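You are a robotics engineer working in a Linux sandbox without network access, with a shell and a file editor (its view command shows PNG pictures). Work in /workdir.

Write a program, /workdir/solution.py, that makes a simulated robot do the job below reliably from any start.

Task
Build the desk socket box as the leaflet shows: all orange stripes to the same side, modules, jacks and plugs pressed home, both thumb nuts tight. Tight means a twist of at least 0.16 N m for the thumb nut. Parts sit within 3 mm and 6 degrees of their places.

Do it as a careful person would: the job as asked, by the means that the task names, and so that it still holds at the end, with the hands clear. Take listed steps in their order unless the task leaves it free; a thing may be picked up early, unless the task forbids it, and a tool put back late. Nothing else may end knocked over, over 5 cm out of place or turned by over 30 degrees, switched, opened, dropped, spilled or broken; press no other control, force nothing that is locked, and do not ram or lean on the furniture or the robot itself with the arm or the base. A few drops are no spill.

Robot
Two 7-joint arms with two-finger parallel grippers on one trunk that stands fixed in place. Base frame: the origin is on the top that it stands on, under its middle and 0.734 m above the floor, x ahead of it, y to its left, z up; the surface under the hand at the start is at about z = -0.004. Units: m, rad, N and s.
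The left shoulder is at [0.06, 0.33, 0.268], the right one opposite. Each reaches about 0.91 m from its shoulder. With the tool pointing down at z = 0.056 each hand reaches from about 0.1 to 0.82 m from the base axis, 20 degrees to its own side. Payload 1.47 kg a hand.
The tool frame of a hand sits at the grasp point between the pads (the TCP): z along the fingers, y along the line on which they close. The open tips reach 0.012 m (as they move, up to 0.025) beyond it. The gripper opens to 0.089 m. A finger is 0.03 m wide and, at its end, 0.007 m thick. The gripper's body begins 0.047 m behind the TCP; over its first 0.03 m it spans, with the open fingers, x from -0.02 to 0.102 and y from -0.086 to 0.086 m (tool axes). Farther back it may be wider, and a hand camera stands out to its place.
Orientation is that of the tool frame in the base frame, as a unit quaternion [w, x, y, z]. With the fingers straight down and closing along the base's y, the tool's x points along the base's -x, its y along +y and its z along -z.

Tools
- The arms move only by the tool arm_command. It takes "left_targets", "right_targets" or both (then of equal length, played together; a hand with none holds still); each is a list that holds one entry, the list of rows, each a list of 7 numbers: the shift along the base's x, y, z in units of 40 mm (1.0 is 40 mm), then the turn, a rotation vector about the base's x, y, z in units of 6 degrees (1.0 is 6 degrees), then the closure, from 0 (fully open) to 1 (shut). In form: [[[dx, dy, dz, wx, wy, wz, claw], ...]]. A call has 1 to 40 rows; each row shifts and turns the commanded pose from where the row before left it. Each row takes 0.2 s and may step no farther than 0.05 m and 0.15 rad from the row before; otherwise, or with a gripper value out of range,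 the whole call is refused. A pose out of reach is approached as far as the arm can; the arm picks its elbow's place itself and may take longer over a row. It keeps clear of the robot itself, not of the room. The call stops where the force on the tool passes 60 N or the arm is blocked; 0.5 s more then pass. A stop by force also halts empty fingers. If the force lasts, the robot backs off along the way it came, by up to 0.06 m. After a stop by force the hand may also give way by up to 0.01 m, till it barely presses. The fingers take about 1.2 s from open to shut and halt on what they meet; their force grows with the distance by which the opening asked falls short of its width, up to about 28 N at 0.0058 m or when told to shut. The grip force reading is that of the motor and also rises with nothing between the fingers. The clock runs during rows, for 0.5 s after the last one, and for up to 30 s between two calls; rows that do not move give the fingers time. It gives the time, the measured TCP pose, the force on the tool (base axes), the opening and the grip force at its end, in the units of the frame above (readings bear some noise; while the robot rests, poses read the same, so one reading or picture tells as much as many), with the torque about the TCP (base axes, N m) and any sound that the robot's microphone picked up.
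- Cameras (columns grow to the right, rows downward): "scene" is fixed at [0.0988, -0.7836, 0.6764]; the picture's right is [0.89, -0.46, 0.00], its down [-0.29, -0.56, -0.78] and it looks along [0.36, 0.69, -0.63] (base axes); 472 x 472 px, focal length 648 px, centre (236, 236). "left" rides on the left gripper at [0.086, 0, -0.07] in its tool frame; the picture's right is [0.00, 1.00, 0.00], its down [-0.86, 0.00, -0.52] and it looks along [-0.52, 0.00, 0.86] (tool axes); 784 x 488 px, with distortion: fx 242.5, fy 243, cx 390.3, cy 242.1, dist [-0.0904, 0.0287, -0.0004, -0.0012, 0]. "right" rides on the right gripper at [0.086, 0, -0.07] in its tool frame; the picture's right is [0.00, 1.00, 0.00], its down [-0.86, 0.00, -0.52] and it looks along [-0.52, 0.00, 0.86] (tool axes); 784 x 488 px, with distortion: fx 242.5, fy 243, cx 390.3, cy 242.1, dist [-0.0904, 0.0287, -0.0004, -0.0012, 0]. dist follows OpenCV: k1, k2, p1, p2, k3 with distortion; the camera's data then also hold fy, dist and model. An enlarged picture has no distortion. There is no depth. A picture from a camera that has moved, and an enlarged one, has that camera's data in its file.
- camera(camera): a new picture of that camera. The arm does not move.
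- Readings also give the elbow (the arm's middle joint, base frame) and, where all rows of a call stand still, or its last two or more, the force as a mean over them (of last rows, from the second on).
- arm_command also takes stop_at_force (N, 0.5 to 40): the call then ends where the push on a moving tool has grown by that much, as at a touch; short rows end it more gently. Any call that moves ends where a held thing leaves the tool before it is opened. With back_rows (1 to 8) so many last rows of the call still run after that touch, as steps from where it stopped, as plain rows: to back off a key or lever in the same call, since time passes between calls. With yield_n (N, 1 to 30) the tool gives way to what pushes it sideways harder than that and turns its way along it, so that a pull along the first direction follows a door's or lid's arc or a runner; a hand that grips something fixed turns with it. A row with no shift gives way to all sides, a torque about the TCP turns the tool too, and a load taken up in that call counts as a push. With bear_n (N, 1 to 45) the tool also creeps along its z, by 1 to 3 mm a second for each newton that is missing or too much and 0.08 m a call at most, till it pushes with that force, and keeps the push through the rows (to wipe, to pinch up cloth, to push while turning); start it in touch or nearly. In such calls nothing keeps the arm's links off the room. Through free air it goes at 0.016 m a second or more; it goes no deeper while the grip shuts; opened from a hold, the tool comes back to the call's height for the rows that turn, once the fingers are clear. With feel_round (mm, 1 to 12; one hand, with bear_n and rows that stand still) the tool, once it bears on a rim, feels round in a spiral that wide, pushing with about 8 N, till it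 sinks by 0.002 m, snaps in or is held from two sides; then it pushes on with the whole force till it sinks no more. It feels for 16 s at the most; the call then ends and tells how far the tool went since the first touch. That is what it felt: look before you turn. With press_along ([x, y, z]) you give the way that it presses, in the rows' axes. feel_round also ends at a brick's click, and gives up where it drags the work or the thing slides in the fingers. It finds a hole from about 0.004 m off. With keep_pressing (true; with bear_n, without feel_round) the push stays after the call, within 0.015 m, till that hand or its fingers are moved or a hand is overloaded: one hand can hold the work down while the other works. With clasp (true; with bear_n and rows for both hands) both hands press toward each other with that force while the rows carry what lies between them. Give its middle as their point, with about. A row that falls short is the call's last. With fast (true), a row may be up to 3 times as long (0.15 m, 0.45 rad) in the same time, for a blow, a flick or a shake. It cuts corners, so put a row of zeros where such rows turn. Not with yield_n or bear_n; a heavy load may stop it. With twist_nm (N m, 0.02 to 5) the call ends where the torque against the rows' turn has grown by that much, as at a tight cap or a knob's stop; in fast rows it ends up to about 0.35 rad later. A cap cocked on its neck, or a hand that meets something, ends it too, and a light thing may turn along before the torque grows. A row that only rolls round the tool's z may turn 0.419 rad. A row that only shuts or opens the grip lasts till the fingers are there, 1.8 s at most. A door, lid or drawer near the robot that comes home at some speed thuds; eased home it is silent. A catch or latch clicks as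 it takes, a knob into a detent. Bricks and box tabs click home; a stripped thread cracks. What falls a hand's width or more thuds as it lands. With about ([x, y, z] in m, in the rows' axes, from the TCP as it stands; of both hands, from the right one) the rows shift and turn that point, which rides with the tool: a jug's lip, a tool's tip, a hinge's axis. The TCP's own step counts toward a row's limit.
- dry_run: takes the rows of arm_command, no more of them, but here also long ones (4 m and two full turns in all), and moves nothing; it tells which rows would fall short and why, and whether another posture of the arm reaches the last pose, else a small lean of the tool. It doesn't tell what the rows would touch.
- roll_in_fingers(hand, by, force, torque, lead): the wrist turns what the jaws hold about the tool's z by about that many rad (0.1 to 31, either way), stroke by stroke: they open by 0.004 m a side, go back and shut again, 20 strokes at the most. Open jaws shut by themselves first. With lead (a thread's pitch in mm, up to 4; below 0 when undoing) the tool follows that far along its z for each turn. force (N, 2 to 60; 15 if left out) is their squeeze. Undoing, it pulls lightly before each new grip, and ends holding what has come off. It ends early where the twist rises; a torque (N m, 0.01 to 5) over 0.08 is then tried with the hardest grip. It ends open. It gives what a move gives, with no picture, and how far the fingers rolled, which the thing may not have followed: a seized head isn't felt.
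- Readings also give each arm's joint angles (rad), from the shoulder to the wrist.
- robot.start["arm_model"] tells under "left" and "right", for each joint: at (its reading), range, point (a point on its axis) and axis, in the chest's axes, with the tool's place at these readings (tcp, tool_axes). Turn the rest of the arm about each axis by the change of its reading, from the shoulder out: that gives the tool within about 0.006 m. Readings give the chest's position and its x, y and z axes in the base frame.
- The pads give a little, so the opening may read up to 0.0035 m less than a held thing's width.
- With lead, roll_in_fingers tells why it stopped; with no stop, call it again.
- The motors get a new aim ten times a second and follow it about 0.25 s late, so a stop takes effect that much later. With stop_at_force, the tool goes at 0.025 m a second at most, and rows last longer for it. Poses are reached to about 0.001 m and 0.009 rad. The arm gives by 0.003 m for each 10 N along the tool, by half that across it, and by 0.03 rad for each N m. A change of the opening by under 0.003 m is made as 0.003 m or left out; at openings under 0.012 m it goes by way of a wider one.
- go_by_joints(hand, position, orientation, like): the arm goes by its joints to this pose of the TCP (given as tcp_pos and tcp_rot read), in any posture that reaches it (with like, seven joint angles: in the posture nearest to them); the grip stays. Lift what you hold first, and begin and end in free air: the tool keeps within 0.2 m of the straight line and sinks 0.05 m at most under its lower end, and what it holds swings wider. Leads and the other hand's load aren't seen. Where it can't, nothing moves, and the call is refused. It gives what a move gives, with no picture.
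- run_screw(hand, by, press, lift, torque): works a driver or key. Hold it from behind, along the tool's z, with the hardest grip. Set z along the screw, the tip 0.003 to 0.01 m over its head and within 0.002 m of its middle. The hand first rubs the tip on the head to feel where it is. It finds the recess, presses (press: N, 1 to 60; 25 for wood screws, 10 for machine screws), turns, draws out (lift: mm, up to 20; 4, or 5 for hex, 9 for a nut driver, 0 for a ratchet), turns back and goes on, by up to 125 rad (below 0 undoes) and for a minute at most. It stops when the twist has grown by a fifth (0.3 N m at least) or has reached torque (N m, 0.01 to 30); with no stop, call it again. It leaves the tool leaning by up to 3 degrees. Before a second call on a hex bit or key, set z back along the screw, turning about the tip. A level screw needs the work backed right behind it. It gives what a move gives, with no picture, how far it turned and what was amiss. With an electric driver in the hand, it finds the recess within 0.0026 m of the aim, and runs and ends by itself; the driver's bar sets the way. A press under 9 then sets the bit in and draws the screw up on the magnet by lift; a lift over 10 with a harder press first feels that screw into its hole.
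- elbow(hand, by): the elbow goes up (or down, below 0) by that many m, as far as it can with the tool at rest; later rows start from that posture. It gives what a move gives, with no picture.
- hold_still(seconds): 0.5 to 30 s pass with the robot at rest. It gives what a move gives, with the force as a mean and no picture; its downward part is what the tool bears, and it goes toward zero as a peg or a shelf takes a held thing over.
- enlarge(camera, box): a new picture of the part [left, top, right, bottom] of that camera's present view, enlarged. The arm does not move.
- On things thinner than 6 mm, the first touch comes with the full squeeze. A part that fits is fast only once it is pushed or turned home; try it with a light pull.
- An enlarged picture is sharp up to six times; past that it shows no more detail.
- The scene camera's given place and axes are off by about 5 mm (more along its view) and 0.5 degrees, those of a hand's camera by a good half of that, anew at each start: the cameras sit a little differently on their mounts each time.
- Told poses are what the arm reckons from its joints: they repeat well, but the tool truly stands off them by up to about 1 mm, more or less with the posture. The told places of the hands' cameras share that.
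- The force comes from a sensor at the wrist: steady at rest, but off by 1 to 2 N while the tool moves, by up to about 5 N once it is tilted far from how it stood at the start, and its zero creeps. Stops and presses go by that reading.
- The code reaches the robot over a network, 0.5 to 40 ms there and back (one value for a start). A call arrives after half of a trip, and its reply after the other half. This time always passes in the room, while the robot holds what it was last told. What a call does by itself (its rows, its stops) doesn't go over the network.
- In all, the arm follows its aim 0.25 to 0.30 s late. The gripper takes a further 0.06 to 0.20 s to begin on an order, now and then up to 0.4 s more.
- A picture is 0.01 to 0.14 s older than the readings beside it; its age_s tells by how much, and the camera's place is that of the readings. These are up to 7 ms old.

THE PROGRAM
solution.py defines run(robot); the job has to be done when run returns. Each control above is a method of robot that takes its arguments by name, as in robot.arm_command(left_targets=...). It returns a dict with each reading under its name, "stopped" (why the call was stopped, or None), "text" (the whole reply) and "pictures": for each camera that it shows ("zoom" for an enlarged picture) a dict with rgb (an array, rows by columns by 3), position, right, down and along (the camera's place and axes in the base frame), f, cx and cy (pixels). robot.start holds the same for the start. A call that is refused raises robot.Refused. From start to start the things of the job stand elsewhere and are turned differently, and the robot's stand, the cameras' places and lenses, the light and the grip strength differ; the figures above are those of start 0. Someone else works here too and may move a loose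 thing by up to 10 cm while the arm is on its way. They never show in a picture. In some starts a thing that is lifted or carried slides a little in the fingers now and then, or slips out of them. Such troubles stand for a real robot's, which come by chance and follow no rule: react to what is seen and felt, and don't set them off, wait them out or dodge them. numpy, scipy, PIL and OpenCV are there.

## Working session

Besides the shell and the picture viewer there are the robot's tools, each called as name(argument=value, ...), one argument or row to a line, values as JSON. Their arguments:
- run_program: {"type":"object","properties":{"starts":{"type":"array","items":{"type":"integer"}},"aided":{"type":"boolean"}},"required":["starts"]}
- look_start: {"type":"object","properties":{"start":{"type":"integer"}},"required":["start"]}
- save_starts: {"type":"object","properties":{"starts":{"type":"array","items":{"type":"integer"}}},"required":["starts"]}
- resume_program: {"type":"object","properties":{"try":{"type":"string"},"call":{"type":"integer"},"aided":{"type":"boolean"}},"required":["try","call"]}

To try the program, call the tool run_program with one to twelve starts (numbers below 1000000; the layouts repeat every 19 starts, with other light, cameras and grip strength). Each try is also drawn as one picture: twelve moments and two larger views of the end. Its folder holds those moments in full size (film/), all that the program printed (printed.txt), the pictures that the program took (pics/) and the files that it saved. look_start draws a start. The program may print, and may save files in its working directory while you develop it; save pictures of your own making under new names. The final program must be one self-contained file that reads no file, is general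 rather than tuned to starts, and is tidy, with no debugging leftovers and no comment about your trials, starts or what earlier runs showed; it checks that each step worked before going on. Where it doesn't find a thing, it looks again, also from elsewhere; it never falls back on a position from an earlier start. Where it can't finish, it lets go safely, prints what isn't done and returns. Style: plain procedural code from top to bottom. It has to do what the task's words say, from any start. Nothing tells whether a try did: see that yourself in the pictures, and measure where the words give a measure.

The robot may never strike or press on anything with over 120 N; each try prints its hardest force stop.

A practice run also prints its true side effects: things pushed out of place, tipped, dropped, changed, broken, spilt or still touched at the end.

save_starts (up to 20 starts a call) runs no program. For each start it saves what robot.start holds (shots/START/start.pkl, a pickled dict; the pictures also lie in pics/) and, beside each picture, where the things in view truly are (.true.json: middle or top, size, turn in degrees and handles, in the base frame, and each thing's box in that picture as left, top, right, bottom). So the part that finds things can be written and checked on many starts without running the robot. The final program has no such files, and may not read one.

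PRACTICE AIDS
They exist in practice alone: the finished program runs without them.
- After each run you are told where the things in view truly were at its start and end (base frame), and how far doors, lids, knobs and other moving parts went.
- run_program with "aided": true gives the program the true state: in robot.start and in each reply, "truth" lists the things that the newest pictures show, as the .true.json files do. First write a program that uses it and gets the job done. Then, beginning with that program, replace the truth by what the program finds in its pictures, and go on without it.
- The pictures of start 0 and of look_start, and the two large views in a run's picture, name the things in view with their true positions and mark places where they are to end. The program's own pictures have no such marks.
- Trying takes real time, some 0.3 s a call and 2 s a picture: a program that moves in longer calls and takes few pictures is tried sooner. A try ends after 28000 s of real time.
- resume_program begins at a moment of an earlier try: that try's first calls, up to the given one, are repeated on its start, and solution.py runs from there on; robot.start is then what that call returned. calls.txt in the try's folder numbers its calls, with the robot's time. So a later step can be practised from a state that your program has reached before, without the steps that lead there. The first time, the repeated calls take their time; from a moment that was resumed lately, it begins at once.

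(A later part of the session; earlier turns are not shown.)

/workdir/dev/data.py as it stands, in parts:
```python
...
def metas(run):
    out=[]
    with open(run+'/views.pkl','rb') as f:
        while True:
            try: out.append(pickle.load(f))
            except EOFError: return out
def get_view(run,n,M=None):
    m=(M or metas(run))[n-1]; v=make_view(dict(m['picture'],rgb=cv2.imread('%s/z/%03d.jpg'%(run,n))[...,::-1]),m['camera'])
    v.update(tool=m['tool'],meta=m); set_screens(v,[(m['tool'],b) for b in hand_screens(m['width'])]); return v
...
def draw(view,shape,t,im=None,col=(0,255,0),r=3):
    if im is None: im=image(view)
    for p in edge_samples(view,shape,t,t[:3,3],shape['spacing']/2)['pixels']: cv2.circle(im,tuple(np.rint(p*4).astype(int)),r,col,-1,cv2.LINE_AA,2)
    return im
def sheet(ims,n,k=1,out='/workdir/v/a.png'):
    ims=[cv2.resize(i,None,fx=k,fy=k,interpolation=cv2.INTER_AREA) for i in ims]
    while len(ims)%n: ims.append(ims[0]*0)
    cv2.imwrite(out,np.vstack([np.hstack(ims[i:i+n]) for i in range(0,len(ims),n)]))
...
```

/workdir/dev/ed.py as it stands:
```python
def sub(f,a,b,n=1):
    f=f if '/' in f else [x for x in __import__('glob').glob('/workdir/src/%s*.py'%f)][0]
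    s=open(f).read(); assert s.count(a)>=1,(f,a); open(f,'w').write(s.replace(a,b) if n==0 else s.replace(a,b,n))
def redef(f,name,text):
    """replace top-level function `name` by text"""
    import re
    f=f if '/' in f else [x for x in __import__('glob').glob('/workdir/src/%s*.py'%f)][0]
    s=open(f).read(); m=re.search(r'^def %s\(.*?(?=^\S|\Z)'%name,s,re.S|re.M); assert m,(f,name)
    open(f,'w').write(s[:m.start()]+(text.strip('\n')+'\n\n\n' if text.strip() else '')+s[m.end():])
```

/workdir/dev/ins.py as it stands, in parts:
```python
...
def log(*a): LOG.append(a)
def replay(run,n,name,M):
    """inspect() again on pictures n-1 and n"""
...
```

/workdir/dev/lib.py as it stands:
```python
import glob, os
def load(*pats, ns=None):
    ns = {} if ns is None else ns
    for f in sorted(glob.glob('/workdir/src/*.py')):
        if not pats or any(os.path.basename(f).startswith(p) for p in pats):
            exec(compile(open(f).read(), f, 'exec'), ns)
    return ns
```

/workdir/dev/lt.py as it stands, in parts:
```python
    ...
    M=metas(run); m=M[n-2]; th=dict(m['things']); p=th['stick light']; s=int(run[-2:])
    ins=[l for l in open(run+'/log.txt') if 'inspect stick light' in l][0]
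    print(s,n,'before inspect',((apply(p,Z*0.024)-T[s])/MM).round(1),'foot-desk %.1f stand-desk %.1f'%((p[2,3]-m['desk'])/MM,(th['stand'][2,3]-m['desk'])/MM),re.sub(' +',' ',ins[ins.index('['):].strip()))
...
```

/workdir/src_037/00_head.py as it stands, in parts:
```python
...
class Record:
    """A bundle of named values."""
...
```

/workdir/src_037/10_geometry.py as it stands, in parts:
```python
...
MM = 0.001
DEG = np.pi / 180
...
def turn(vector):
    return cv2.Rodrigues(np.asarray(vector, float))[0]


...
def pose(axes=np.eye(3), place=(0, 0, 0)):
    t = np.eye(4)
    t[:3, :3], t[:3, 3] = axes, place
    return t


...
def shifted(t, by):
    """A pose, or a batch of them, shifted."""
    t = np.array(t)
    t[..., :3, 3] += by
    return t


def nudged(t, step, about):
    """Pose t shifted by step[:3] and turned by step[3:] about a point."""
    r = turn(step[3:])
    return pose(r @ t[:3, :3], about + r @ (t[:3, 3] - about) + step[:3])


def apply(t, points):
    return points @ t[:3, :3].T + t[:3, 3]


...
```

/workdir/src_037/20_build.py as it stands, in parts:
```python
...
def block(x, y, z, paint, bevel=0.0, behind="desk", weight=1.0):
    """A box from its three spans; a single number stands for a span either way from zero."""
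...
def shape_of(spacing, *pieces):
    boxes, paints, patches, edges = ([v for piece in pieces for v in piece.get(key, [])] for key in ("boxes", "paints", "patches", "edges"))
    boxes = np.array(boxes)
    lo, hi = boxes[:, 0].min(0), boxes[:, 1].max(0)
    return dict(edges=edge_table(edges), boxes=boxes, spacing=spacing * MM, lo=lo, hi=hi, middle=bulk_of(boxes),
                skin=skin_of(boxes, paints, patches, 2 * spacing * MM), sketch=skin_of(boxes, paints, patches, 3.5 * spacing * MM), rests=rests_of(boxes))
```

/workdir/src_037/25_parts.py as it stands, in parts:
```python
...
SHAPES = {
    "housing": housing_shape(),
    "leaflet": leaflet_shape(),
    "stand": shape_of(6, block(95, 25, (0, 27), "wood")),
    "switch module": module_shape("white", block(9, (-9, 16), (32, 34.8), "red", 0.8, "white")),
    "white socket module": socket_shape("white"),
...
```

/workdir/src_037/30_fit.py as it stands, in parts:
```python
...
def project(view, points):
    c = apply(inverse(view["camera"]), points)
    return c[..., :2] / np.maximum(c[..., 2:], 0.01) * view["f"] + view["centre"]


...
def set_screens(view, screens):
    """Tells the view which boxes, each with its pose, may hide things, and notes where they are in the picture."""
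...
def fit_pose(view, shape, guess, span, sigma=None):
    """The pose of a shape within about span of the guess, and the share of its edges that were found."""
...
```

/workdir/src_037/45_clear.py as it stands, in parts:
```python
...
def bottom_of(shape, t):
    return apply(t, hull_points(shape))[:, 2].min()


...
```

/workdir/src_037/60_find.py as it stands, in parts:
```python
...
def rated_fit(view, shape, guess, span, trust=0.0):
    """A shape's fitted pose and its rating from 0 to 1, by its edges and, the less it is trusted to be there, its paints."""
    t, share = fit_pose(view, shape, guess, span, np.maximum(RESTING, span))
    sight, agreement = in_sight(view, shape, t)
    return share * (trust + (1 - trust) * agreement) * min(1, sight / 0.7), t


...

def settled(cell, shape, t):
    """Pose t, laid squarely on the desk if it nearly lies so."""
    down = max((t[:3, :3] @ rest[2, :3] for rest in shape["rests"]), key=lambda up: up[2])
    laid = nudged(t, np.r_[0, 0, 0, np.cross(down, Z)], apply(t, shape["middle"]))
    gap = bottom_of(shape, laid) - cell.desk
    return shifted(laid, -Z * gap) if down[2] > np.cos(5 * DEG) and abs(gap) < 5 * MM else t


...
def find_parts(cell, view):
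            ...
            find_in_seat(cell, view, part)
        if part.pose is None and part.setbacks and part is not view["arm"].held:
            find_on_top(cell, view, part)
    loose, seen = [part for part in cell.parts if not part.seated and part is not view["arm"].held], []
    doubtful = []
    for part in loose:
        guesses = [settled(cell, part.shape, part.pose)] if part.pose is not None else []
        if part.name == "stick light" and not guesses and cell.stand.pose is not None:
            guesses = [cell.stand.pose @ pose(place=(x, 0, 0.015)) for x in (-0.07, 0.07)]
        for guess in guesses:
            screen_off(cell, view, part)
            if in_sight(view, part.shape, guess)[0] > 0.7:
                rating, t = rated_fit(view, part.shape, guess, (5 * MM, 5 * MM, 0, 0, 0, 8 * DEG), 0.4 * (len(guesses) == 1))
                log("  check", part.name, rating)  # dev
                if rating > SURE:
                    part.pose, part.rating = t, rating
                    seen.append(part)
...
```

View /workdir/v/a.png

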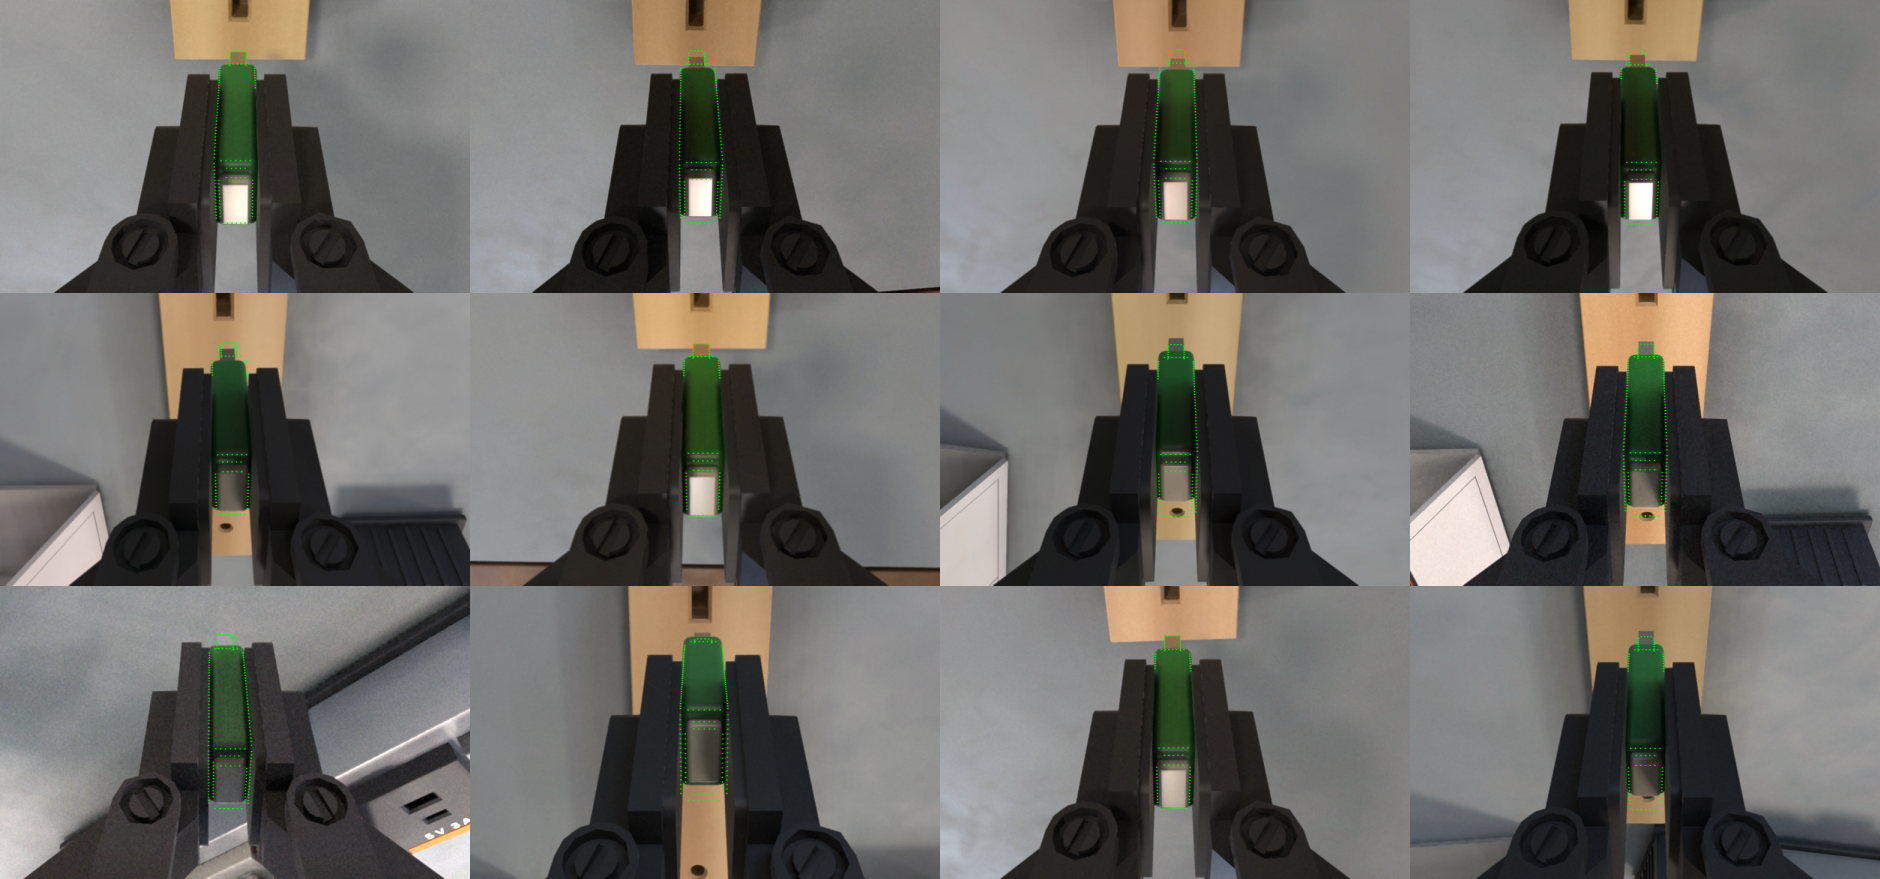

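```bash
cd /workdir && cat dev/ins.py; sed -n 52,168p src/60_find.py; sed -n 183,275p src/60_find.py
```

```text
exec(open('/workdir/dev/data.py').read())
import re
LOG=[]
def log(*a): LOG.append(a)
def replay(run,n,name,M):
    """inspect() again on pictures n-1 and n"""
    global view_of
    m=M[n-2]; c=offline_cell(0); c.desk=m['desk']; c.housing.rating=c.stand.rating=1
    for t,(_,p) in zip(c.things,m['things']):
        t.pose=p; t.rating=1 if t.kind is None else .7*(p is not None)
        t.seated=t.kind is not None and p is not None and np.abs(apply(inverse(c.housing.pose),p[:3,3])[:2]/(.17,.012)).max()<1
    V=[attach(c,get_view(run,k,M)) for k in (n,n-1)]; mid=onto_level(V[0],V[0]['size'][None]/2,c.desk+0.012)[0]; v=V[0]
    part=min([p for p in c.parts if p.pose is not None and p.name==name],key=lambda p:np.linalg.norm(centre_of(p)-mid))
    view_of=lambda *a: V.pop(); LOG.clear()
    try: inspect(c,v['arm'],part); err=''
    except Setback as e: err=str(e)
    return err,[l for l in LOG if l[0]=='inspect'],v,part
if __name__=='__main__':
    out={}; ims=[]
    for run in sorted(glob.glob('runs/%s*'%sys.argv[1])):
        M=metas(run)
        for l in open(run+'/log.txt'):
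            if ' picture ' in l: n=int(l.split()[2])
            g=re.search(r' inspect (.*) ->',l)
            if g and re.search(sys.argv[2],g[1]):
                err,L,v,part=replay(run,n,g[1],M)
                odd=err or L[0][4]<.55 or L[0][6]>L[0][5]+.2 or np.linalg.norm(L[0][8])>20
                out.setdefault(g[1].split()[-1],[]).append('[%s:%d %s %s]'%(run[-2:],n,err[-12:],L and '%.2f %.2f %.2f %.0f'%(*L[0][4:7],np.linalg.norm(L[0][8]))) if odd else '%.0f'%(100*L[0][4]))
                if odd: im=image(v) if part.pose is None else draw(v,part.shape,part.pose,r=9); cv2.putText(im,str(n),(5,45),0,1.5,(255,0,255),4); ims.append(im)
    for k,o in out.items(): print(k,' '.join(o))
    if ims: sheet(ims[:15],5,.32)


def facing(view, points, normals):
    """How much of each bit of surface the camera sees; faces in the light count most."""
    return np.maximum((unit(view["camera"][:3, 3] - points) * normals).sum(-1), 0) * (0.6 + 0.4 * normals[..., 2])


def in_sight(view, shape, t):
    """The share of a shape's near side that is in the picture and unhidden, and how well its paints agree there."""
    skin = shape["skin"]
    points = apply(t, skin["points"])
    weight = skin["areas"] * facing(view, points, skin["normals"] @ t[:3, :3].T)
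    weight *= ~hidden(points, view["camera"][:3, 3], t, shape["boxes"], -0.4 * MM)
    seen = weight * visible_points(view, shape, t, points)
    if not seen.any():
        return 0.0, 0.0
    area = np.bincount(skin["paints"], seen)
    agreed = np.bincount(skin["paints"], seen * likeness(view, skin["paints"], project(view, points)))
    return seen.sum() / weight.sum(), (agreed / np.sqrt(area + 1e-12)).sum() / np.sqrt(area).sum()


def rated_fit(view, shape, guess, span, trust=0.0):
    """A shape's fitted pose and its rating from 0 to 1, by its edges and, the less it is trusted to be there, its paints."""
    t, share = fit_pose(view, shape, guess, span, np.maximum(RESTING, span))
    sight, agreement = in_sight(view, shape, t)
    return share * (trust + (1 - trust) * agreement) * min(1, sight / 0.7), t


def patches_of(view, paint):
    """The outlines of the patches of a paint, by a loose and by a strict measure."""
    masks = [(view["like"][list(PAINT).index(paint)] > least).astype(np.uint8) for least in (0.45, 0.95)]
    return [contour for mask in masks
            for contour in cv2.findContours(cv2.morphologyEx(mask, cv2.MORPH_CLOSE, np.ones((5, 5))), cv2.RETR_EXTERNAL, cv2.CHAIN_APPROX_SIMPLE)[0]]


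def long_guesses(view, paint, z, reach, side):
    """Poses of a long thing whose edge at y = side, from -reach to reach, borders a patch of this paint; with that patch."""
    for contour in patches_of(view, paint):
        ring = onto_level(view, cv2.approxPolyDP(contour, 3, True)[:, 0].astype(float), z)
        for a, b in zip(ring, np.roll(ring, -1, 0)):
            if 0.08 < np.linalg.norm(b - a) < 2.2 * reach:
                along = unit(b - a)
                axes = np.column_stack([along, np.cross(Z, along), Z])
                on_line = (ring[np.abs((ring - a) @ axes[:, 1]) < 8 * MM] - a) @ along
                for end, s in ((a + on_line.min() * along, -1), (a + on_line.max() * along, 1)):
                    if unscreened(view, end + s * 0.015 * along[None])[0]:
                        yield pose(axes, end - axes @ (s * reach, side, 0)), contour


def covered(view, shape, t, contour):
    """The share of a patch of the picture that a shape would cover."""
    patch = cv2.drawContours(np.zeros(view["size"][::-1], np.uint8), [contour], 0, 1, -1)
    pixels = np.argwhere(patch)[::1 + int(patch.sum()) // 500, ::-1].astype(float)
    return hidden(onto_level(view, pixels, t[2, 3] - 0.01), view["camera"][:3, 3], t, shape["boxes"], 3 * MM).mean()


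def find_long(cell, view, thing):
    """Looks for the housing, the stand or the leaflet, which faces the robot from behind the work."""
    paint, height, reach, side, lean = dict(housing=("orange", DECK * MM, 0.145, -0.029, 0), stand=("wood", 0.027, 0.095, -0.025, 0),
                                            leaflet=("white", 0.002, 0.211, 0, LEAFLET_LEAN))[thing.name]
    screen_off(cell, view, thing)
    lift = 1 * MM if cell.housing.rating == 1 else 12 * MM
    span, sigma = (10 * MM, 10 * MM, lift, 0, 0, 2.5 * DEG), (0.02, 0.02, lift, 0.003, 0.003, 0.1)
    best, shape = (0.0, None), assembly(cell) if thing is cell.housing else thing.shape
    for guess, contour in long_guesses(view, paint, cell.desk + height, reach, side):
        guess = shifted(guess, -Z * height) @ pose(turn(-X * lean))
        if in_sight(view, shape, guess)[1] > 0.4 and (not lean or guess[1, 0] < -0.8 and guess[0, 3] > 0.38):
            t, share = fit_pose(view, shape, guess, span, sigma)
            sight, agreement = in_sight(view, shape, t)
            rating = share * agreement * min(1, sight / 0.4) * (agreement if lean else covered(view, shape, t, contour))
            best = max(best, (rating, t), key=lambda found: found[0])
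    log("  long", thing.name, best[0])  # dev
    if best[0] > max(0.4, thing.rating):
        thing.rating, thing.pose = best


def spots_of(cell, view, free, paint):
    """Places on the desk where the unexplained part of the picture shows a blob of this paint."""
    like = cv2.resize(view["like"][list(PAINT).index(paint)], free.shape[::-1], interpolation=cv2.INTER_AREA) * free
    middle = onto_level(view, view["size"][None] / 2, cell.desk)
    scale = view["f"] / 4 / apply(inverse(view["camera"]), middle)[0, 2]
    if paint in ("black", "white"):
        like -= cv2.morphologyEx(like, cv2.MORPH_OPEN, np.ones((2 * int(scale * 0.04) + 1,) * 2))
    blurred = cv2.GaussianBlur(like, (0, 0), scale * dict(black=7, white=7, orange=2).get(paint, 4) * MM)
    size = 2 * int(scale * 0.012) + 3
    rows, columns = np.nonzero((blurred == cv2.dilate(blurred, np.ones((size, size)))) & (blurred > 0.4))
    order = np.argsort(-blurred[rows, columns])[:12]
    return 4.0 * np.column_stack([columns, rows])[order]


def rough_poses(view, shape, rests, pixel, ground):
    """The few poses near a pixel, resting at the height of the ground, in which a shape's paints fit the picture best."""
    skin, found = shape["sketch"], []
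    spins = np.array([pose(turn(Z * yaw)) for yaw in np.arange(0, 360, 15) * DEG])
    span = 0.55 * (shape["hi"] - shape["lo"]).max()
    steps = grid((-span, -span, 0), (span, span, 0), span / 5.5)
    for rest in rests:
        height = apply(rest, shape["middle"])[2]
        spot = onto_level(view, pixel[None], ground + height)[0]
        poses = spins @ rest
        poses[:, :3, 3] = spot - poses[:, :3, :3] @ shape["middle"]
        points = spread_over(poses, skin["points"])
        weight = skin["areas"] * facing(view, points, np.einsum("nij,bj->nbi", poses[:, :3, :3], skin["normals"]))
        used = weight.any(0)
        moves = project(view, spot + steps) - project(view, spot)
        like = likeness(view, skin["paints"][used], project(view, points[:, used])[:, None] + moves[None, :, None])
        scores = np.einsum("nsb,nb->ns", like - 0.5, weight[:, used])
        best, step = scores.max(1), scores.argmax(1)
        peaks = (best >= np.roll(best, 1)) & (best > np.roll(best, -1)) | (best == best.max())
        found += [(best[n], shifted(poses[n], steps[step[n]])) for n in np.nonzero(peaks & (best > 0.15 * weight.sum(1)))[0]]
    found.sort(key=lambda guess: -guess[0])
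    return [t for score, t in found if score > 0.8 * found[0][0]][:4]


def centre_of(thing):
    return apply(thing.pose, thing.shape["middle"])

def spun(shape, t, quarters):
    """Pose t, turned by quarter turns about the shape's most upright axis."""
    axis = t[:3, np.argmax(np.abs(t[2, :3]))]
    return nudged(t, np.r_[0, 0, 0, axis * quarters * np.pi / 2], apply(t, shape["boxes"][0].mean(0)))


def best_tumbled(cell, view, name, t, trust=0.0):
    """The best rating and pose of a kind of part that lies about where pose t is, on any face and turned any way."""
    shape, (x, y) = SHAPES[name], t[:2, np.argmin(np.abs(t[2, :3]))]
    pixel = project(view, apply(t, shape["middle"][None]))
    fits = []
    for yaw, rest in itertools.product(np.arctan2(y, x) + np.arange(0, 360, 30) * DEG, shape["rests"]):
        laid = pose(turn(Z * yaw), Z * cell.desk) @ rest
        middle = apply(laid, shape["middle"])
        guess = shifted(laid, onto_level(view, pixel, middle[2])[0] - middle)
        fits.append(rated_fit(view, shape, guess, (7 * MM, 7 * MM, 0, 0, 0, 15 * DEG), trust))
    return max(fits, key=lambda fit: fit[0])


def best_turned(view, names, t, trust=0.0):
    """The best rated of these kinds of part, at pose t or quarter turns from it: rating, name and pose."""
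    best = 0.0, names[0], t
    for _ in range(2):
        start = best[2]
        for name, quarters in itertools.product(names, range(4)):
            rating, fitted = rated_fit(view, SHAPES[name], spun(SHAPES[name], start, quarters), (3 * MM, 3 * MM, 0, 0, 0, 4 * DEG), trust)
            if rating > best[0] * 1.03:
                best = rating, name, fitted
        if off_by(best[2], start) < 0.05:
            break
    return best


def sunk(shape, t, boxes):
    """The share of a shape's bulk that lies inside the boxes."""
    bulk = np.vstack([grid(*box, 1.5 * shape["spacing"]) for box in shape["boxes"]])
    return (room_at(apply(t, bulk), boxes) < -2.5 * MM).mean()


def identify(cell, view, pixel, paint):
    """What lies on the desk at a pixel of this paint: rating, name and pose."""
    best, taken = (0.0, None, None), obstacles(cell)
    names = [name for name, kind in KINDS.items() if paint in kind.paints]
    for weight in (1, 0.85):
        for name in names:
            shape = SHAPES[name]
            for guess in rough_poses(view, shape, [t for t in shape["rests"] if odds(name, t) == weight], pixel, cell.desk):
                if sunk(shape, guess, taken) < 0.3:
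                    rating, t = rated_fit(view, shape, guess, (5 * MM, 5 * MM, 0, 0, 0, 10 * DEG))
                    best = max(best, (rating * weight * (sunk(shape, t, taken) < 0.1), name, t), key=lambda guess: guess[0])
        if best[0] > SURE + 0.1:
            break
    for name in {part.name for part in cell.parts if part.pose is None and part.setbacks and part.name in names}:
        if 0 < best[0] < SURE + 0.1:
            rating, t = best_tumbled(cell, view, name, pose(place=apply(best[2], SHAPES[best[1]]["middle"]) - SHAPES[name]["middle"]))
            best = max(best, (rating * (sunk(SHAPES[name], t, taken) < 0.1), name, t), key=lambda guess: guess[0])
    if best[0] > SURE - 0.15:
        rating, name, t = best_turned(view, best[1:2], best[2])
        best = max(best, (rating * odds(name, t), name, t), key=lambda guess: guess[0])
    return best


def lose(part):
    part.last_seen, part.pose, part.rating, part.seated = centre_of(part), None, 0.0, False


def find_in_seat(cell, view, part):
    """Looks whether a missing part is in the seat that it was last brought to."""
    home, span = cell.housing.pose @ part.seat, (2 * MM, 2 * MM, 2 * MM, 0, 0, 3 * DEG)
    screen_off(cell, view)
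    rating = max(rated_fit(view, part.shape, shifted(home, Z * height), span)[0] for height in np.arange(0, part.kind.guided, 3 * MM))
    log("  in seat", part.name, rating)  # dev
    if rating > SURE:
        part.pose, part.rating, part.seated = home, rating, True


def find_on_top(cell, view, part):
    """Looks whether a missing part lies on the housing, on a cap or on a module."""
    paint, eye, taken = part.kind.paints[0], view["camera"][:3, 3], solids(cell)
    built = [(cell.housing.pose, box, 0) for box in assembly(cell)["boxes"]]
    screen_off(cell, view)
    for pixel, ground in itertools.product(spots_of(cell, view, ~open_desk(cell, view), paint), cell.desk + np.array([DECK, DECK + 8]) * MM):
        point = onto_level(view, pixel[None], ground)
        known = any(hidden(2 * point - eye, eye, other.pose, other.shape["boxes"], 0)[0] for other in seated_parts(cell) if other.kind.paints[0] == paint)
        if not known and room_at(point, built)[0] < 0.01:
            for guess in rough_poses(view, part.shape, part.shape["rests"], pixel, ground):
                rating, t = rated_fit(view, part.shape, guess, (5 * MM, 5 * MM, 0, 0, 0, 10 * DEG))
                borne = room_at(apply(t, part.shape["middle"][None]) * (1, 1, 0) + Z * ground, built)[0] < 3 * MM
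                log("  on top", part.name, ground, rating, borne)  # dev
                if rating > max(SURE, part.rating) and borne and sunk(part.shape, t, taken) < 0.05:
                    part.pose, part.rating = t, rating
```

```bash
cd /workdir && python3 - <<'EOF'
exec(open('/workdir/dev/ed.py').read())
redef('60','settled','''def settled(cell, shape, t):
    """Pose t, set squarely on the desk, or into the stand, if it is nearly so."""
    down = max((t[:3, :3] @ rest[2, :3] for rest in [pose(), *shape["rests"]]), key=lambda up: up[2])
    laid = nudged(t, np.r_[0, 0, 0, np.cross(down, Z)], apply(t, shape["middle"]))
    gap = bottom_of(shape, laid) - cell.desk - IN_STAND * (shape is SHAPES["stick light"] and t[2, 2] > 0.9)
    return shifted(laid, -Z * gap) if down[2] > np.cos(5 * DEG) and abs(gap) < 5 * MM else t
''')
sub('60','guesses = [cell.stand.pose @ pose(place=(x, 0, 0.015)) for x in (-0.07, 0.07)]','guesses = [cell.stand.pose @ pose(place=(x, 0, cell.desk + IN_STAND - cell.stand.pose[2, 3])) for x in (-0.07, 0.07)]')
EOF
sed -n 1,14p src/25_parts.py
```

```text
# ---------------------------------------------------------------- the kit

PITCH, DECK, FLOOR, STUD = 48.0, 45.5, 5.0, 158.6  # housing: bay to bay, top face, top of the foot plate, middle to stud
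LEAFLET_LEAN = 30 * DEG


def module_shape(paint, *face):
    return shape_of(4, block(20.3, 20.3, (0, 24), "black", 0.3, weight=0.7), block(22.5, 22.5, (24, 32), paint, 0.8),
                    marking((0, -19.2), (20, 2), 32, "orange", paint, weight=1.5), *face)


def socket_shape(paint):
    return module_shape(paint, *[opening((x, 2), 2.3, 32, 1.1, "hole", paint, 8) for x in (-9.5, 9.5)])
```

```bash
cd /workdir && python3 - <<'EOF'
exec(open('/workdir/dev/ed.py').read())
sub('25','LEAFLET_LEAN = 30 * DEG\n','LEAFLET_LEAN = 30 * DEG\nIN_STAND = 15 * MM  # how high over the desk the stick light stands in its slot\n')
EOF
cat > dev/lt2.py <<'EOF'
exec(open('/workdir/dev/ins.py').read().split("if __name__")[0])
T={66:[0.403,-0.433,0.031],79:[0.347,-0.208,0.033],76:[0.43,-0.43,0.035],63:[0.394,-0.423,0.032],64:[0.322,-0.494,0.031],65:[0.493,-0.488,0.036],67:[0.439,-0.569,0.034],68:[0.439,-0.534,0.037],71:[0.405,-0.523,0.032],73:[0.493,-0.405,0.038],74:[0.315,-0.302,0.03],75:[0.501,-0.466,0.033]}
ims=[]
for run in sorted(glob.glob('runs/037*')):
    M=metas(run)
    for l in open(run+'/log.txt'):
        if ' picture ' in l: n=int(l.split()[2])
        if 'inspect stick light' in l:
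            err,L,v,part=replay(run,n,'stick light',M); s=int(run[-2:])
            c=Record(desk=M[n-1]['desk']); g=dict(M[n-1]['things'])['stick light']
            r,t=rated_fit(v,part.shape,settled(c,part.shape,g),(3*MM,3*MM,1*MM,0,0,5*DEG),.5)
            print(s,err,'%.2f'%L[0][4],((apply(part.pose,Z*0.024)-T[s])/MM).round(1),'| settled %.2f'%r,((apply(t,Z*0.024)-T[s])/MM).round(1))
            ims.append(draw(v,part.shape,t,r=3)); break
sheet(ims[:12],4,0.6)
EOF
python3 dev/lt2.py
```

```text
63  0.78 [-0.4  1.   1.2] | settled 0.77 [-0.4  0.5  0.6]
64  0.74 [0.2 2.  2.1] | settled 0.64 [0.4 2.6 2.9]
65  0.77 [-1.   2.8  5.9] | settled 0.66 [-1.   3.1  3.2]
66  0.66 [0.8 3.9 4.6] | settled 0.65 [0.6 2.9 3.5]
67  0.72 [-0.7 -4.1  3.4] | settled 0.67 [-0.7 -3.4  2.7]
68  0.74 [-1.  -0.2 -0.4] | settled 0.72 [-1.  -0.2 -0.4]
71  0.73 [ 0.8 -4.4  3.9] | settled 0.59 [ 0.7 -3.5  2.9]
73  0.79 [ 0.8 -3.6  5.5] | settled 0.61 [ 0.7 -3.1  3.1]
74  0.89 [-0.9 -2.7  8.7] | settled 0.53 [-0.6 -1.6  2.6]
75  0.79 [0.  2.8 5.6] | settled 0.62 [-0.1  3.3  3.5]
76  0.74 [-0.5 -4.5  3.7] | settled 0.60 [-0.4 -3.5  2.7]
79  0.72 [-0.9 -1.3  1.5] | settled 0.79 [-0.7  0.2  0.3]
```

View /workdir/v/a.png

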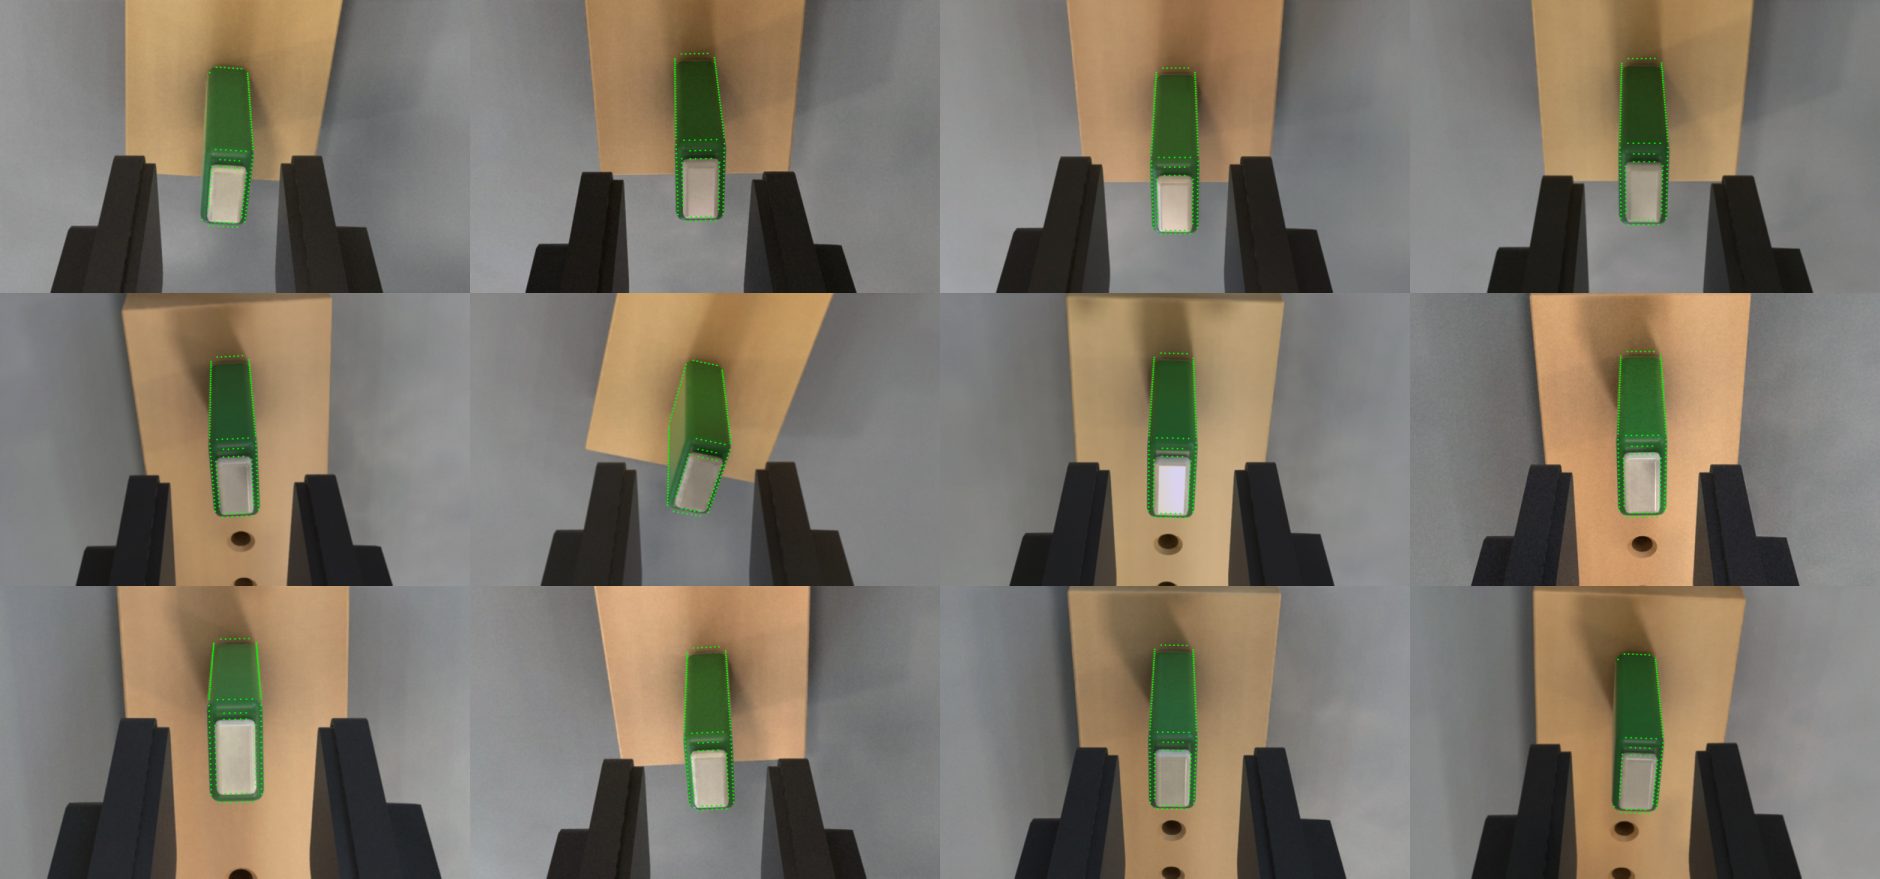

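```bash
cd /workdir && sed -n 1,125p src/20_build.py | sed -n 14,100p; sed -n 75,191p src/30_fit.py
```

```text
    return np.sign(a.mean() - b.mean()) * np.full(3, 0.45) * (abs(np.log(a.mean() / b.mean())) > 0.8)


def edge(a, b, n1, n2, change, bevel=0.0, printed=False, weight=1.0):
    return dict(a=np.multiply(a, MM), b=np.multiply(b, MM), n1=unit(np.array(n1, float)), n2=unit(np.array(n2, float)),
                contrast=change, bevel=bevel * MM, round=bevel >= 2, printed=printed, weight=weight)


def block(x, y, z, paint, bevel=0.0, behind="desk", weight=1.0):
    """A box from its three spans; a single number stands for a span either way from zero."""
    lo, hi = np.array([(-s, s) if np.isscalar(s) else s for s in (x, y, z)], float).T
    edges, axes = [], np.eye(3)
    for i, s, t in itertools.product(range(3), (-1, 1), (-1, 1)):
        j, k = (i + 1) % 3, (i + 2) % 3
        if hi[i] - lo[i] > 2 * bevel + 1.5:
            at = (lo + hi) / 2 + (s * axes[j] + t * axes[k]) * (hi - lo) / 2
            half = axes[i] * ((hi[i] - lo[i]) / 2 - bevel - 0.3)
            edges.append(edge(at - half, at + half, s * axes[j], t * axes[k], contrast(paint, behind), bevel, False, weight))
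    return dict(boxes=[np.array([lo, hi]) * MM], paints=[paint], edges=edges)


def outline(middle, half, z, sides):
    """Ends and outward direction of each side of a rectangle or regular polygon."""
    angles = (np.arange(sides + 1) + 0.5) * 2 * np.pi / sides
    ring = np.column_stack([np.cos(angles), np.sin(angles)]) * (np.sqrt(2) if sides == 4 else 1) * half + middle
    ring = np.column_stack([ring, np.full(sides + 1, z)])
    return [(a, b, unit(np.cross(b - a, Z))) for a, b in zip(ring, ring[1:])]


def marking(middle, half, z, paint, ground, sides=4, weight=1.0):
    edges = [edge(a, b, Z, out, contrast(paint, ground), 0, True, weight) for a, b, out in outline(middle, half, z, sides)]
    return dict(edges=edges, patches=[(middle, np.broadcast_to(half, 2), z, paint)])


def bore(radius, top, ground, weight):
    """A round hole right through a part."""
    edges = [edge(a, b, face, out, contrast("hole", ground), 0, True, weight)
             for z, face in ((0, -Z), (top, Z)) for a, b, out in outline((0, 0), radius, z, 12)]
    return dict(marking((0, 0), radius, top, "hole", ground), edges=edges)


def opening(middle, half, z, chamfer, paint, ground, sides=4, weight=1.0):
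    """A hole in a top face, with the outer and the inner edge of its chamfer."""
    edges = [edge(a, b, Z, out, np.zeros(3), 0, True, 0.5 * weight) for a, b, out in outline(middle, np.add(half, chamfer), z, sides)]
    edges += [edge(a, b, Z - 1.3 * out, out, contrast(paint, ground), 0, True, weight) for a, b, out in outline(middle, half, z - chamfer, sides)]
    return dict(edges=edges, patches=[(middle, np.broadcast_to(half, 2), z, paint)])


def disc(radius, z, paint, behind="desk", smooth=False):
    """A prism of twelve sides; a smooth one stands for a cylinder."""
    edges = [edge(a, b, face, out, contrast(paint, behind))
             for height, face in zip(z, (-Z, Z)) for a, b, out in outline((0, 0), radius, height, 12)]
    ring = outline((0, 0), radius, z[0], 12)
    edges += [dict(edge(b, b + Z * (z[1] - z[0]), n1, n2, contrast(paint, behind), weight=0.5), round=smooth)
              for (_, b, n1), (_, _, n2) in zip(ring, ring[1:] + ring[:1])]
    boxes = [np.array([[-a, -b, z[0]], [a, b, z[1]]]) * MM for a, b in radius * np.array([[0.87, 0.5], [0.5, 0.87]])]
    return dict(boxes=boxes, paints=[paint] * 2, edges=edges)


def grid(lo, hi, step):
    """Points evenly spread through a box, about a step apart."""
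    counts = np.maximum(1, np.round(np.subtract(hi, lo) / step)).astype(int)
    return np.array(list(itertools.product(*[a + (b - a) * (np.arange(n) + 0.5) / n for a, b, n in zip(lo, hi, counts)])))


def skin_of(boxes, paints, patches, step):
    """Points on a shape's surface, with their normals, paints and weights; printed patches count extra."""
    skin = []
    for box, paint in zip(boxes, paints):
        for axis, end in itertools.product(range(3), (0, 1)):
            face, normal = box.copy(), np.eye(3)[axis] * (2 * end - 1)
            face[:, axis] = box[end, axis]
            points = grid(*face, step)
            area = np.prod(np.delete(box[1] - box[0], axis)) / len(points)
            for p in points:
                covered = ((p + 1e-4 * normal > boxes[:, 0]) & (p + 1e-4 * normal < boxes[:, 1])).all(1).any()
                printed = any((np.abs(p / MM - (*middle, z)) < (*(half + 1), 0.1)).all() for middle, half, z, _ in patches)
                if not covered and not printed and paint != "pin":
                    skin.append((p, normal, list(PAINT).index(paint), area))
    for middle, half, z, paint in patches:
        points = grid((*(middle - 0.8 * half), z), (*(middle + 0.8 * half), z), step / MM) * MM
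        skin += [(p, Z, list(PAINT).index(paint), 3 * np.prod(2 * half * MM) / len(points)) for p in points]
    return dict(zip(("points", "normals", "paints", "areas"), map(np.array, zip(*skin))))


def bulk_of(boxes):
    return np.average(boxes.mean(1), 0, np.prod(boxes[:, 1] - boxes[:, 0], 1))
    return unscreened(view, points) & ~hidden(points, view["camera"][:3, 3], t, shape["boxes"], -0.4 * MM)


def edge_samples(view, shape, t, about, spacing):
    """Points on the visible edges, with their outward normals and their rates of motion along these."""
    e, eye, r = shape["edges"], view["camera"][:3, 3], t[:3, :3]
    count = np.maximum(1, np.round(np.linalg.norm(e["b"] - e["a"], axis=1) / spacing)).astype(int)
    k = np.repeat(np.arange(len(count)), count)
    s = (np.arange(len(k)) - np.repeat(np.cumsum(count) - count, count) + 0.5) / count[k]
    points = apply(t, e["a"][k] + (e["b"] - e["a"])[k] * s[:, None])
    along, n1, n2 = unit(e["b"] - e["a"])[k] @ r.T, e["n1"][k] @ r.T, e["n2"][k] @ r.T
    ray = unit(eye - points)
    f1, f2, printed = (n1 * ray).sum(1), (n2 * ray).sum(1), e["printed"][k]
    crease = (np.minimum(f1, f2) > 0) & ~printed
    side = unit(np.cross(ray, along))
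    side *= np.where((side * np.where(printed[:, None], n2, n1 + n2)).sum(1) < 0, -1, 1)[:, None]
    good = np.where(printed, f1 > 0.15, np.where(crease, (np.minimum(f1, f2) > 0.2) & ~e["round"][k], np.maximum(f1, f2) > 0))
    good &= (np.abs((ray * along).sum(1)) < 0.97) & visible_points(view, shape, t, points)
    points = points + e["bevel"][k, None] * (np.where(crease[:, None], unit(n1 + n2), side) - n1 - n2)
    points, along, side, crease, k, s = (v[good] for v in (points, along, side, crease, k, s))
    pixels = project(view, points)
    tangent = unit(project(view, points + 1e-4 * along) - pixels)
    normal = tangent[:, ::-1] * [-1, 1]
    rate = ((project(view, points + 1e-4 * side) - pixels) * normal).sum(1, keepdims=True) / 1e-4
    pull = side * np.abs(rate)
    return dict(pixels=pixels, tangent=tangent, normal=normal * np.sign(rate), scale=np.abs(rate[:, 0]),
                rates=np.hstack([pull, np.cross(points - about, pull)]), points=points, edge=k, at=s,
                contrast=e["contrast"][k] * ~crease[:, None], weight=e["weight"][k] * np.where(crease, 0.5, 1))


def edge_strength(view, samples, reach, step, spacing):
    """How much the picture looks like each edge, at steps along its normal; from 0 to 1."""
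    level = int(np.clip(np.floor(np.log2(max(step, 1)) + 0.3), 0, 3))
    offsets = np.arange(-reach - 1, reach + 2) * step
    width = np.minimum(samples["scale"] * spacing * 0.3, 6 * step)[:, None, None]
    line = samples["pixels"][:, None] + offsets[None, :, None] * samples["normal"][:, None]
    rgb = sum(colours_at(view, line + j * width * samples["tangent"][:, None], level) for j in (-1, 0, 1)) / 3
    light = cv2.blur(rgb.mean(2), (7, 1))[:, 1:-1, None] + 15
    slope = (rgb[:, :-2] - rgb[:, 2:]) / light
    signed, size = np.maximum((slope * samples["contrast"][:, None]).sum(2), 0), 0.7 * np.linalg.norm(slope, axis=2)
    strength = np.where(samples["contrast"].any(1)[:, None], np.sqrt(signed * np.maximum(signed, np.minimum(size, 4 * signed))), size)
    return strength / (strength + 0.15)


def search_pose(view, shape, t, about, span, spacing, tries):
    """The best of many poses within span (three shifts, three turns) of t, and its score."""
    samples = edge_samples(view, shape, t, about, spacing)
    if len(samples["pixels"]) < 6:
        return t, 0.0
    steps = SPREAD[:tries] * span
    moves = steps @ samples["rates"].T
    step = max(1.0, np.percentile(np.abs(moves[:50]), 80) / 5)
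    reach = int(np.abs(moves).max() / step) + 2
    strength = edge_strength(view, samples, reach, step, spacing).astype(np.float32)
    strength = cv2.GaussianBlur(strength, (5, 1), 0.8) - 0.5 * cv2.blur(strength, (13, 1))
    found = strength[np.arange(len(strength)), np.rint(moves / step).astype(int) + reach]
    scores = found @ samples["weight"] / samples["weight"].sum() - 0.01 * (SPREAD[:tries] ** 2).mean(1)
    best = int(np.argmax(scores))
    return nudged(t, steps[best], about), float(scores[best])


def edge_offsets(view, samples, gate, spacing):
    """How far, in pixels, the nearest fitting edge of the picture lies from each sample, and its strength."""
    gate = max(2.0, gate * np.median(samples["scale"]))
    reach = int(gate) + 2
    strength = edge_strength(view, samples, reach, 1.0, spacing)
    offsets = np.arange(1 - reach, reach)
    before, middle, after = strength[:, :-2], strength[:, 1:-1], strength[:, 2:]
    peaks = middle * ((middle >= before) & (middle > after)) * np.exp(-(offsets / gate) ** 2)
    i, j = np.arange(len(peaks)), peaks.argmax(1)
    a, b, c = (v[i, j] / (1.001 - v[i, j]) for v in (before, middle, after))
    return offsets[j] + np.clip(0.5 * (a - c) / np.minimum(a - 2 * b + c, -1e-6), -0.5, 0.5), middle[i, j] * (peaks[i, j] > 0)


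def polish_pose(views, shapes, t, about, sigma, prior, spacing, gates):
    """Least squares on the edges in all views, held to the prior pose by sigma; also the share of edges met."""
    share = 0.0
    for gate in gates:
        rates, offsets, weights, total = [], [], [], 0.0
        for view, shape in zip(views, shapes):
            samples = edge_samples(view, shape, t, apply(t, about), spacing)
            if len(samples["pixels"]) < 4:
                continue
            offset, strength = edge_offsets(view, samples, gate, spacing)
            noise = np.maximum(0.4 * gate * samples["scale"], 0.8)
            rates.append(samples["rates"] / noise[:, None])
            offsets.append(offset / noise)
            weights.append(samples["weight"] * np.clip((strength - 0.08) / 0.3, 0, 1))
            total += samples["weight"].sum()
        if not rates:
            return t, 0.0
        rates, offsets, weights = np.vstack(rates), np.concatenate(offsets), np.concatenate(weights)
        away = np.concatenate([apply(t, about) - apply(prior, about), turn_between(prior, t)])
        step = np.zeros(6)
        for _ in range(4):
            w = weights / (1 + (offsets - rates @ step) ** 2) ** 1.5
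            step = np.linalg.solve(rates.T * w @ rates + np.diag(sigma ** -2.0), rates.T * w @ offsets - away / sigma ** 2)
        share = float(weights @ (np.abs(offsets - rates @ step) < 1.6) / total)
        t = nudged(t, step, apply(t, about))
    return t, share


def fit_pose(view, shape, guess, span, sigma=None):
    """The pose of a shape within about span of the guess, and the share of its edges that were found."""
    span = np.asarray(span, float)
    sigma = np.maximum(span if sigma is None else np.asarray(sigma, float), 1e-5)
    t, about, spacing = guess, shape["middle"], shape["spacing"]
    pixel = np.linalg.norm(apply(t, about) - view["camera"][:3, 3]) / view["f"]
    while True:
        t, _ = search_pose(view, shape, t, apply(t, about), span, 1.5 * spacing, 2500)
        if span[:3].max() < max(1.6 * MM, 4 * pixel):
            break
        span = span * 0.4
    return polish_pose([view], [shape], t, about, sigma, guess, spacing, (0.7 * MM, 0.5 * MM, 0.35 * MM))


SPREAD = np.vstack([np.zeros(6), 2 * qmc.Halton(6, seed=0).random(4000) - 1])
```

```bash
cd /workdir && cat > dev/lt3.py <<'EOF'
exec(open('/workdir/dev/data.py').read())
import re
T={66:[0.403,-0.433,0.031],79:[0.347,-0.208,0.033],76:[0.43,-0.43,0.035],63:[0.394,-0.423,0.032],64:[0.322,-0.494,0.031],65:[0.493,-0.488,0.036],67:[0.439,-0.569,0.034],68:[0.439,-0.534,0.037],71:[0.405,-0.523,0.032],73:[0.493,-0.405,0.038],74:[0.315,-0.302,0.03],75:[0.501,-0.466,0.033]}
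D=[]
for run in sorted(glob.glob('runs/037*')):
    M=metas(run)
    for l in open(run+'/log.txt'):
        if ' picture ' in l: n=int(l.split()[2])
        if 'inspect stick light' in l:
            s=int(run[-2:]); v=get_view(run,n,M); set_screens(v,[]); g=dict(M[n-2]['things'])['stick light']
            t=pose(turn(Z*np.arctan2(g[1,0],g[0,0])),(*T[s][:2],M[n-1]['desk']+.015)); D.append((s,v,t)); break
def mk(p):
    bx,by,b0,b1,bb,cx,cy,c1,cb=p
    body = dict(block(10, 5, (12, b1), "green"), edges=block(bx, by, (b0, b1), "green", bb)["edges"])
    return shape_of(2, body, block(cx, cy, (b1-1, c1), "pin", cb, "green"), block(6, 2.25, (0, 12), "pin"))
def fixed(v,sh,t): return fit_pose(v,sh,t,(1*MM,1*MM,0,0,0,2*DEG),(.5*MM,.5*MM,1e-6,1e-6,1e-6,.05))
if __name__=='__main__':
    p=np.array(eval(sys.argv[1]),float); ims=[]
    def sc(p): sh=mk(p); return np.mean([fixed(v,sh,t)[1] for s,v,t in D])
    best=sc(p); print(best)
    for step in (.6,.3,.3,.15) if len(sys.argv)>2 else ():
        for i in range(len(p)):
            for d in (step,-step):
                q=p.copy(); q[i]+=d; x=sc(q)
                if x>best: best,p=x,q; break
        print(best,p.round(2).tolist())
    for s,v,t in D:
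        if s in (63,68,74,73):
            t2,sh=fixed(v,mk(p),t); im=draw(v,mk(p),t2,r=1); c=project(v,apply(t2,Z*.036)).astype(int); im=im[max(c[1]-170,0):,c[0]-90:c[0]+90][:320]
            ims.append(cv2.resize(im,(450,800),interpolation=cv2.INTER_CUBIC)); print(s,sh,(t2-t)[:3,3]/MM)
    sheet(ims,4,1)
EOF
python3 dev/lt3.py "[10.1,4.5,11.6,46,.7,7.3,3.5,48,.8]"
```

```text
Traceback (most recent call last):
  File "/workdir/dev/lt3.py", line 10, in <module>
    s=int(run[-2:]); v=get_view(run,n,M); set_screens(v,[]); g=dict(M[n-2]['things'])['stick light']
                                          ~~~~~~~~~~~^^^^^^
  File "/workdir/src/30_fit.py", line 56, in set_screens
    ahead = apply(inverse(view["camera"]), ends)[..., 2] > 0.01
            ~~~~~^^^^^^^^^^^^^^^^^^^^^^^^^^^^^^^
  File "/workdir/src/10_geometry.py", line 45, in apply
    return points @ t[:3, :3].T + t[:3, 3]
           ~~~~~~~^~~~~~~~~~~~~
ValueError: matmul: Input operand 1 has a mismatch in its core dimension 0, with gufunc signature (n?,k),(k,m?)->(n?,m?) (size 3 is different from 0)
```

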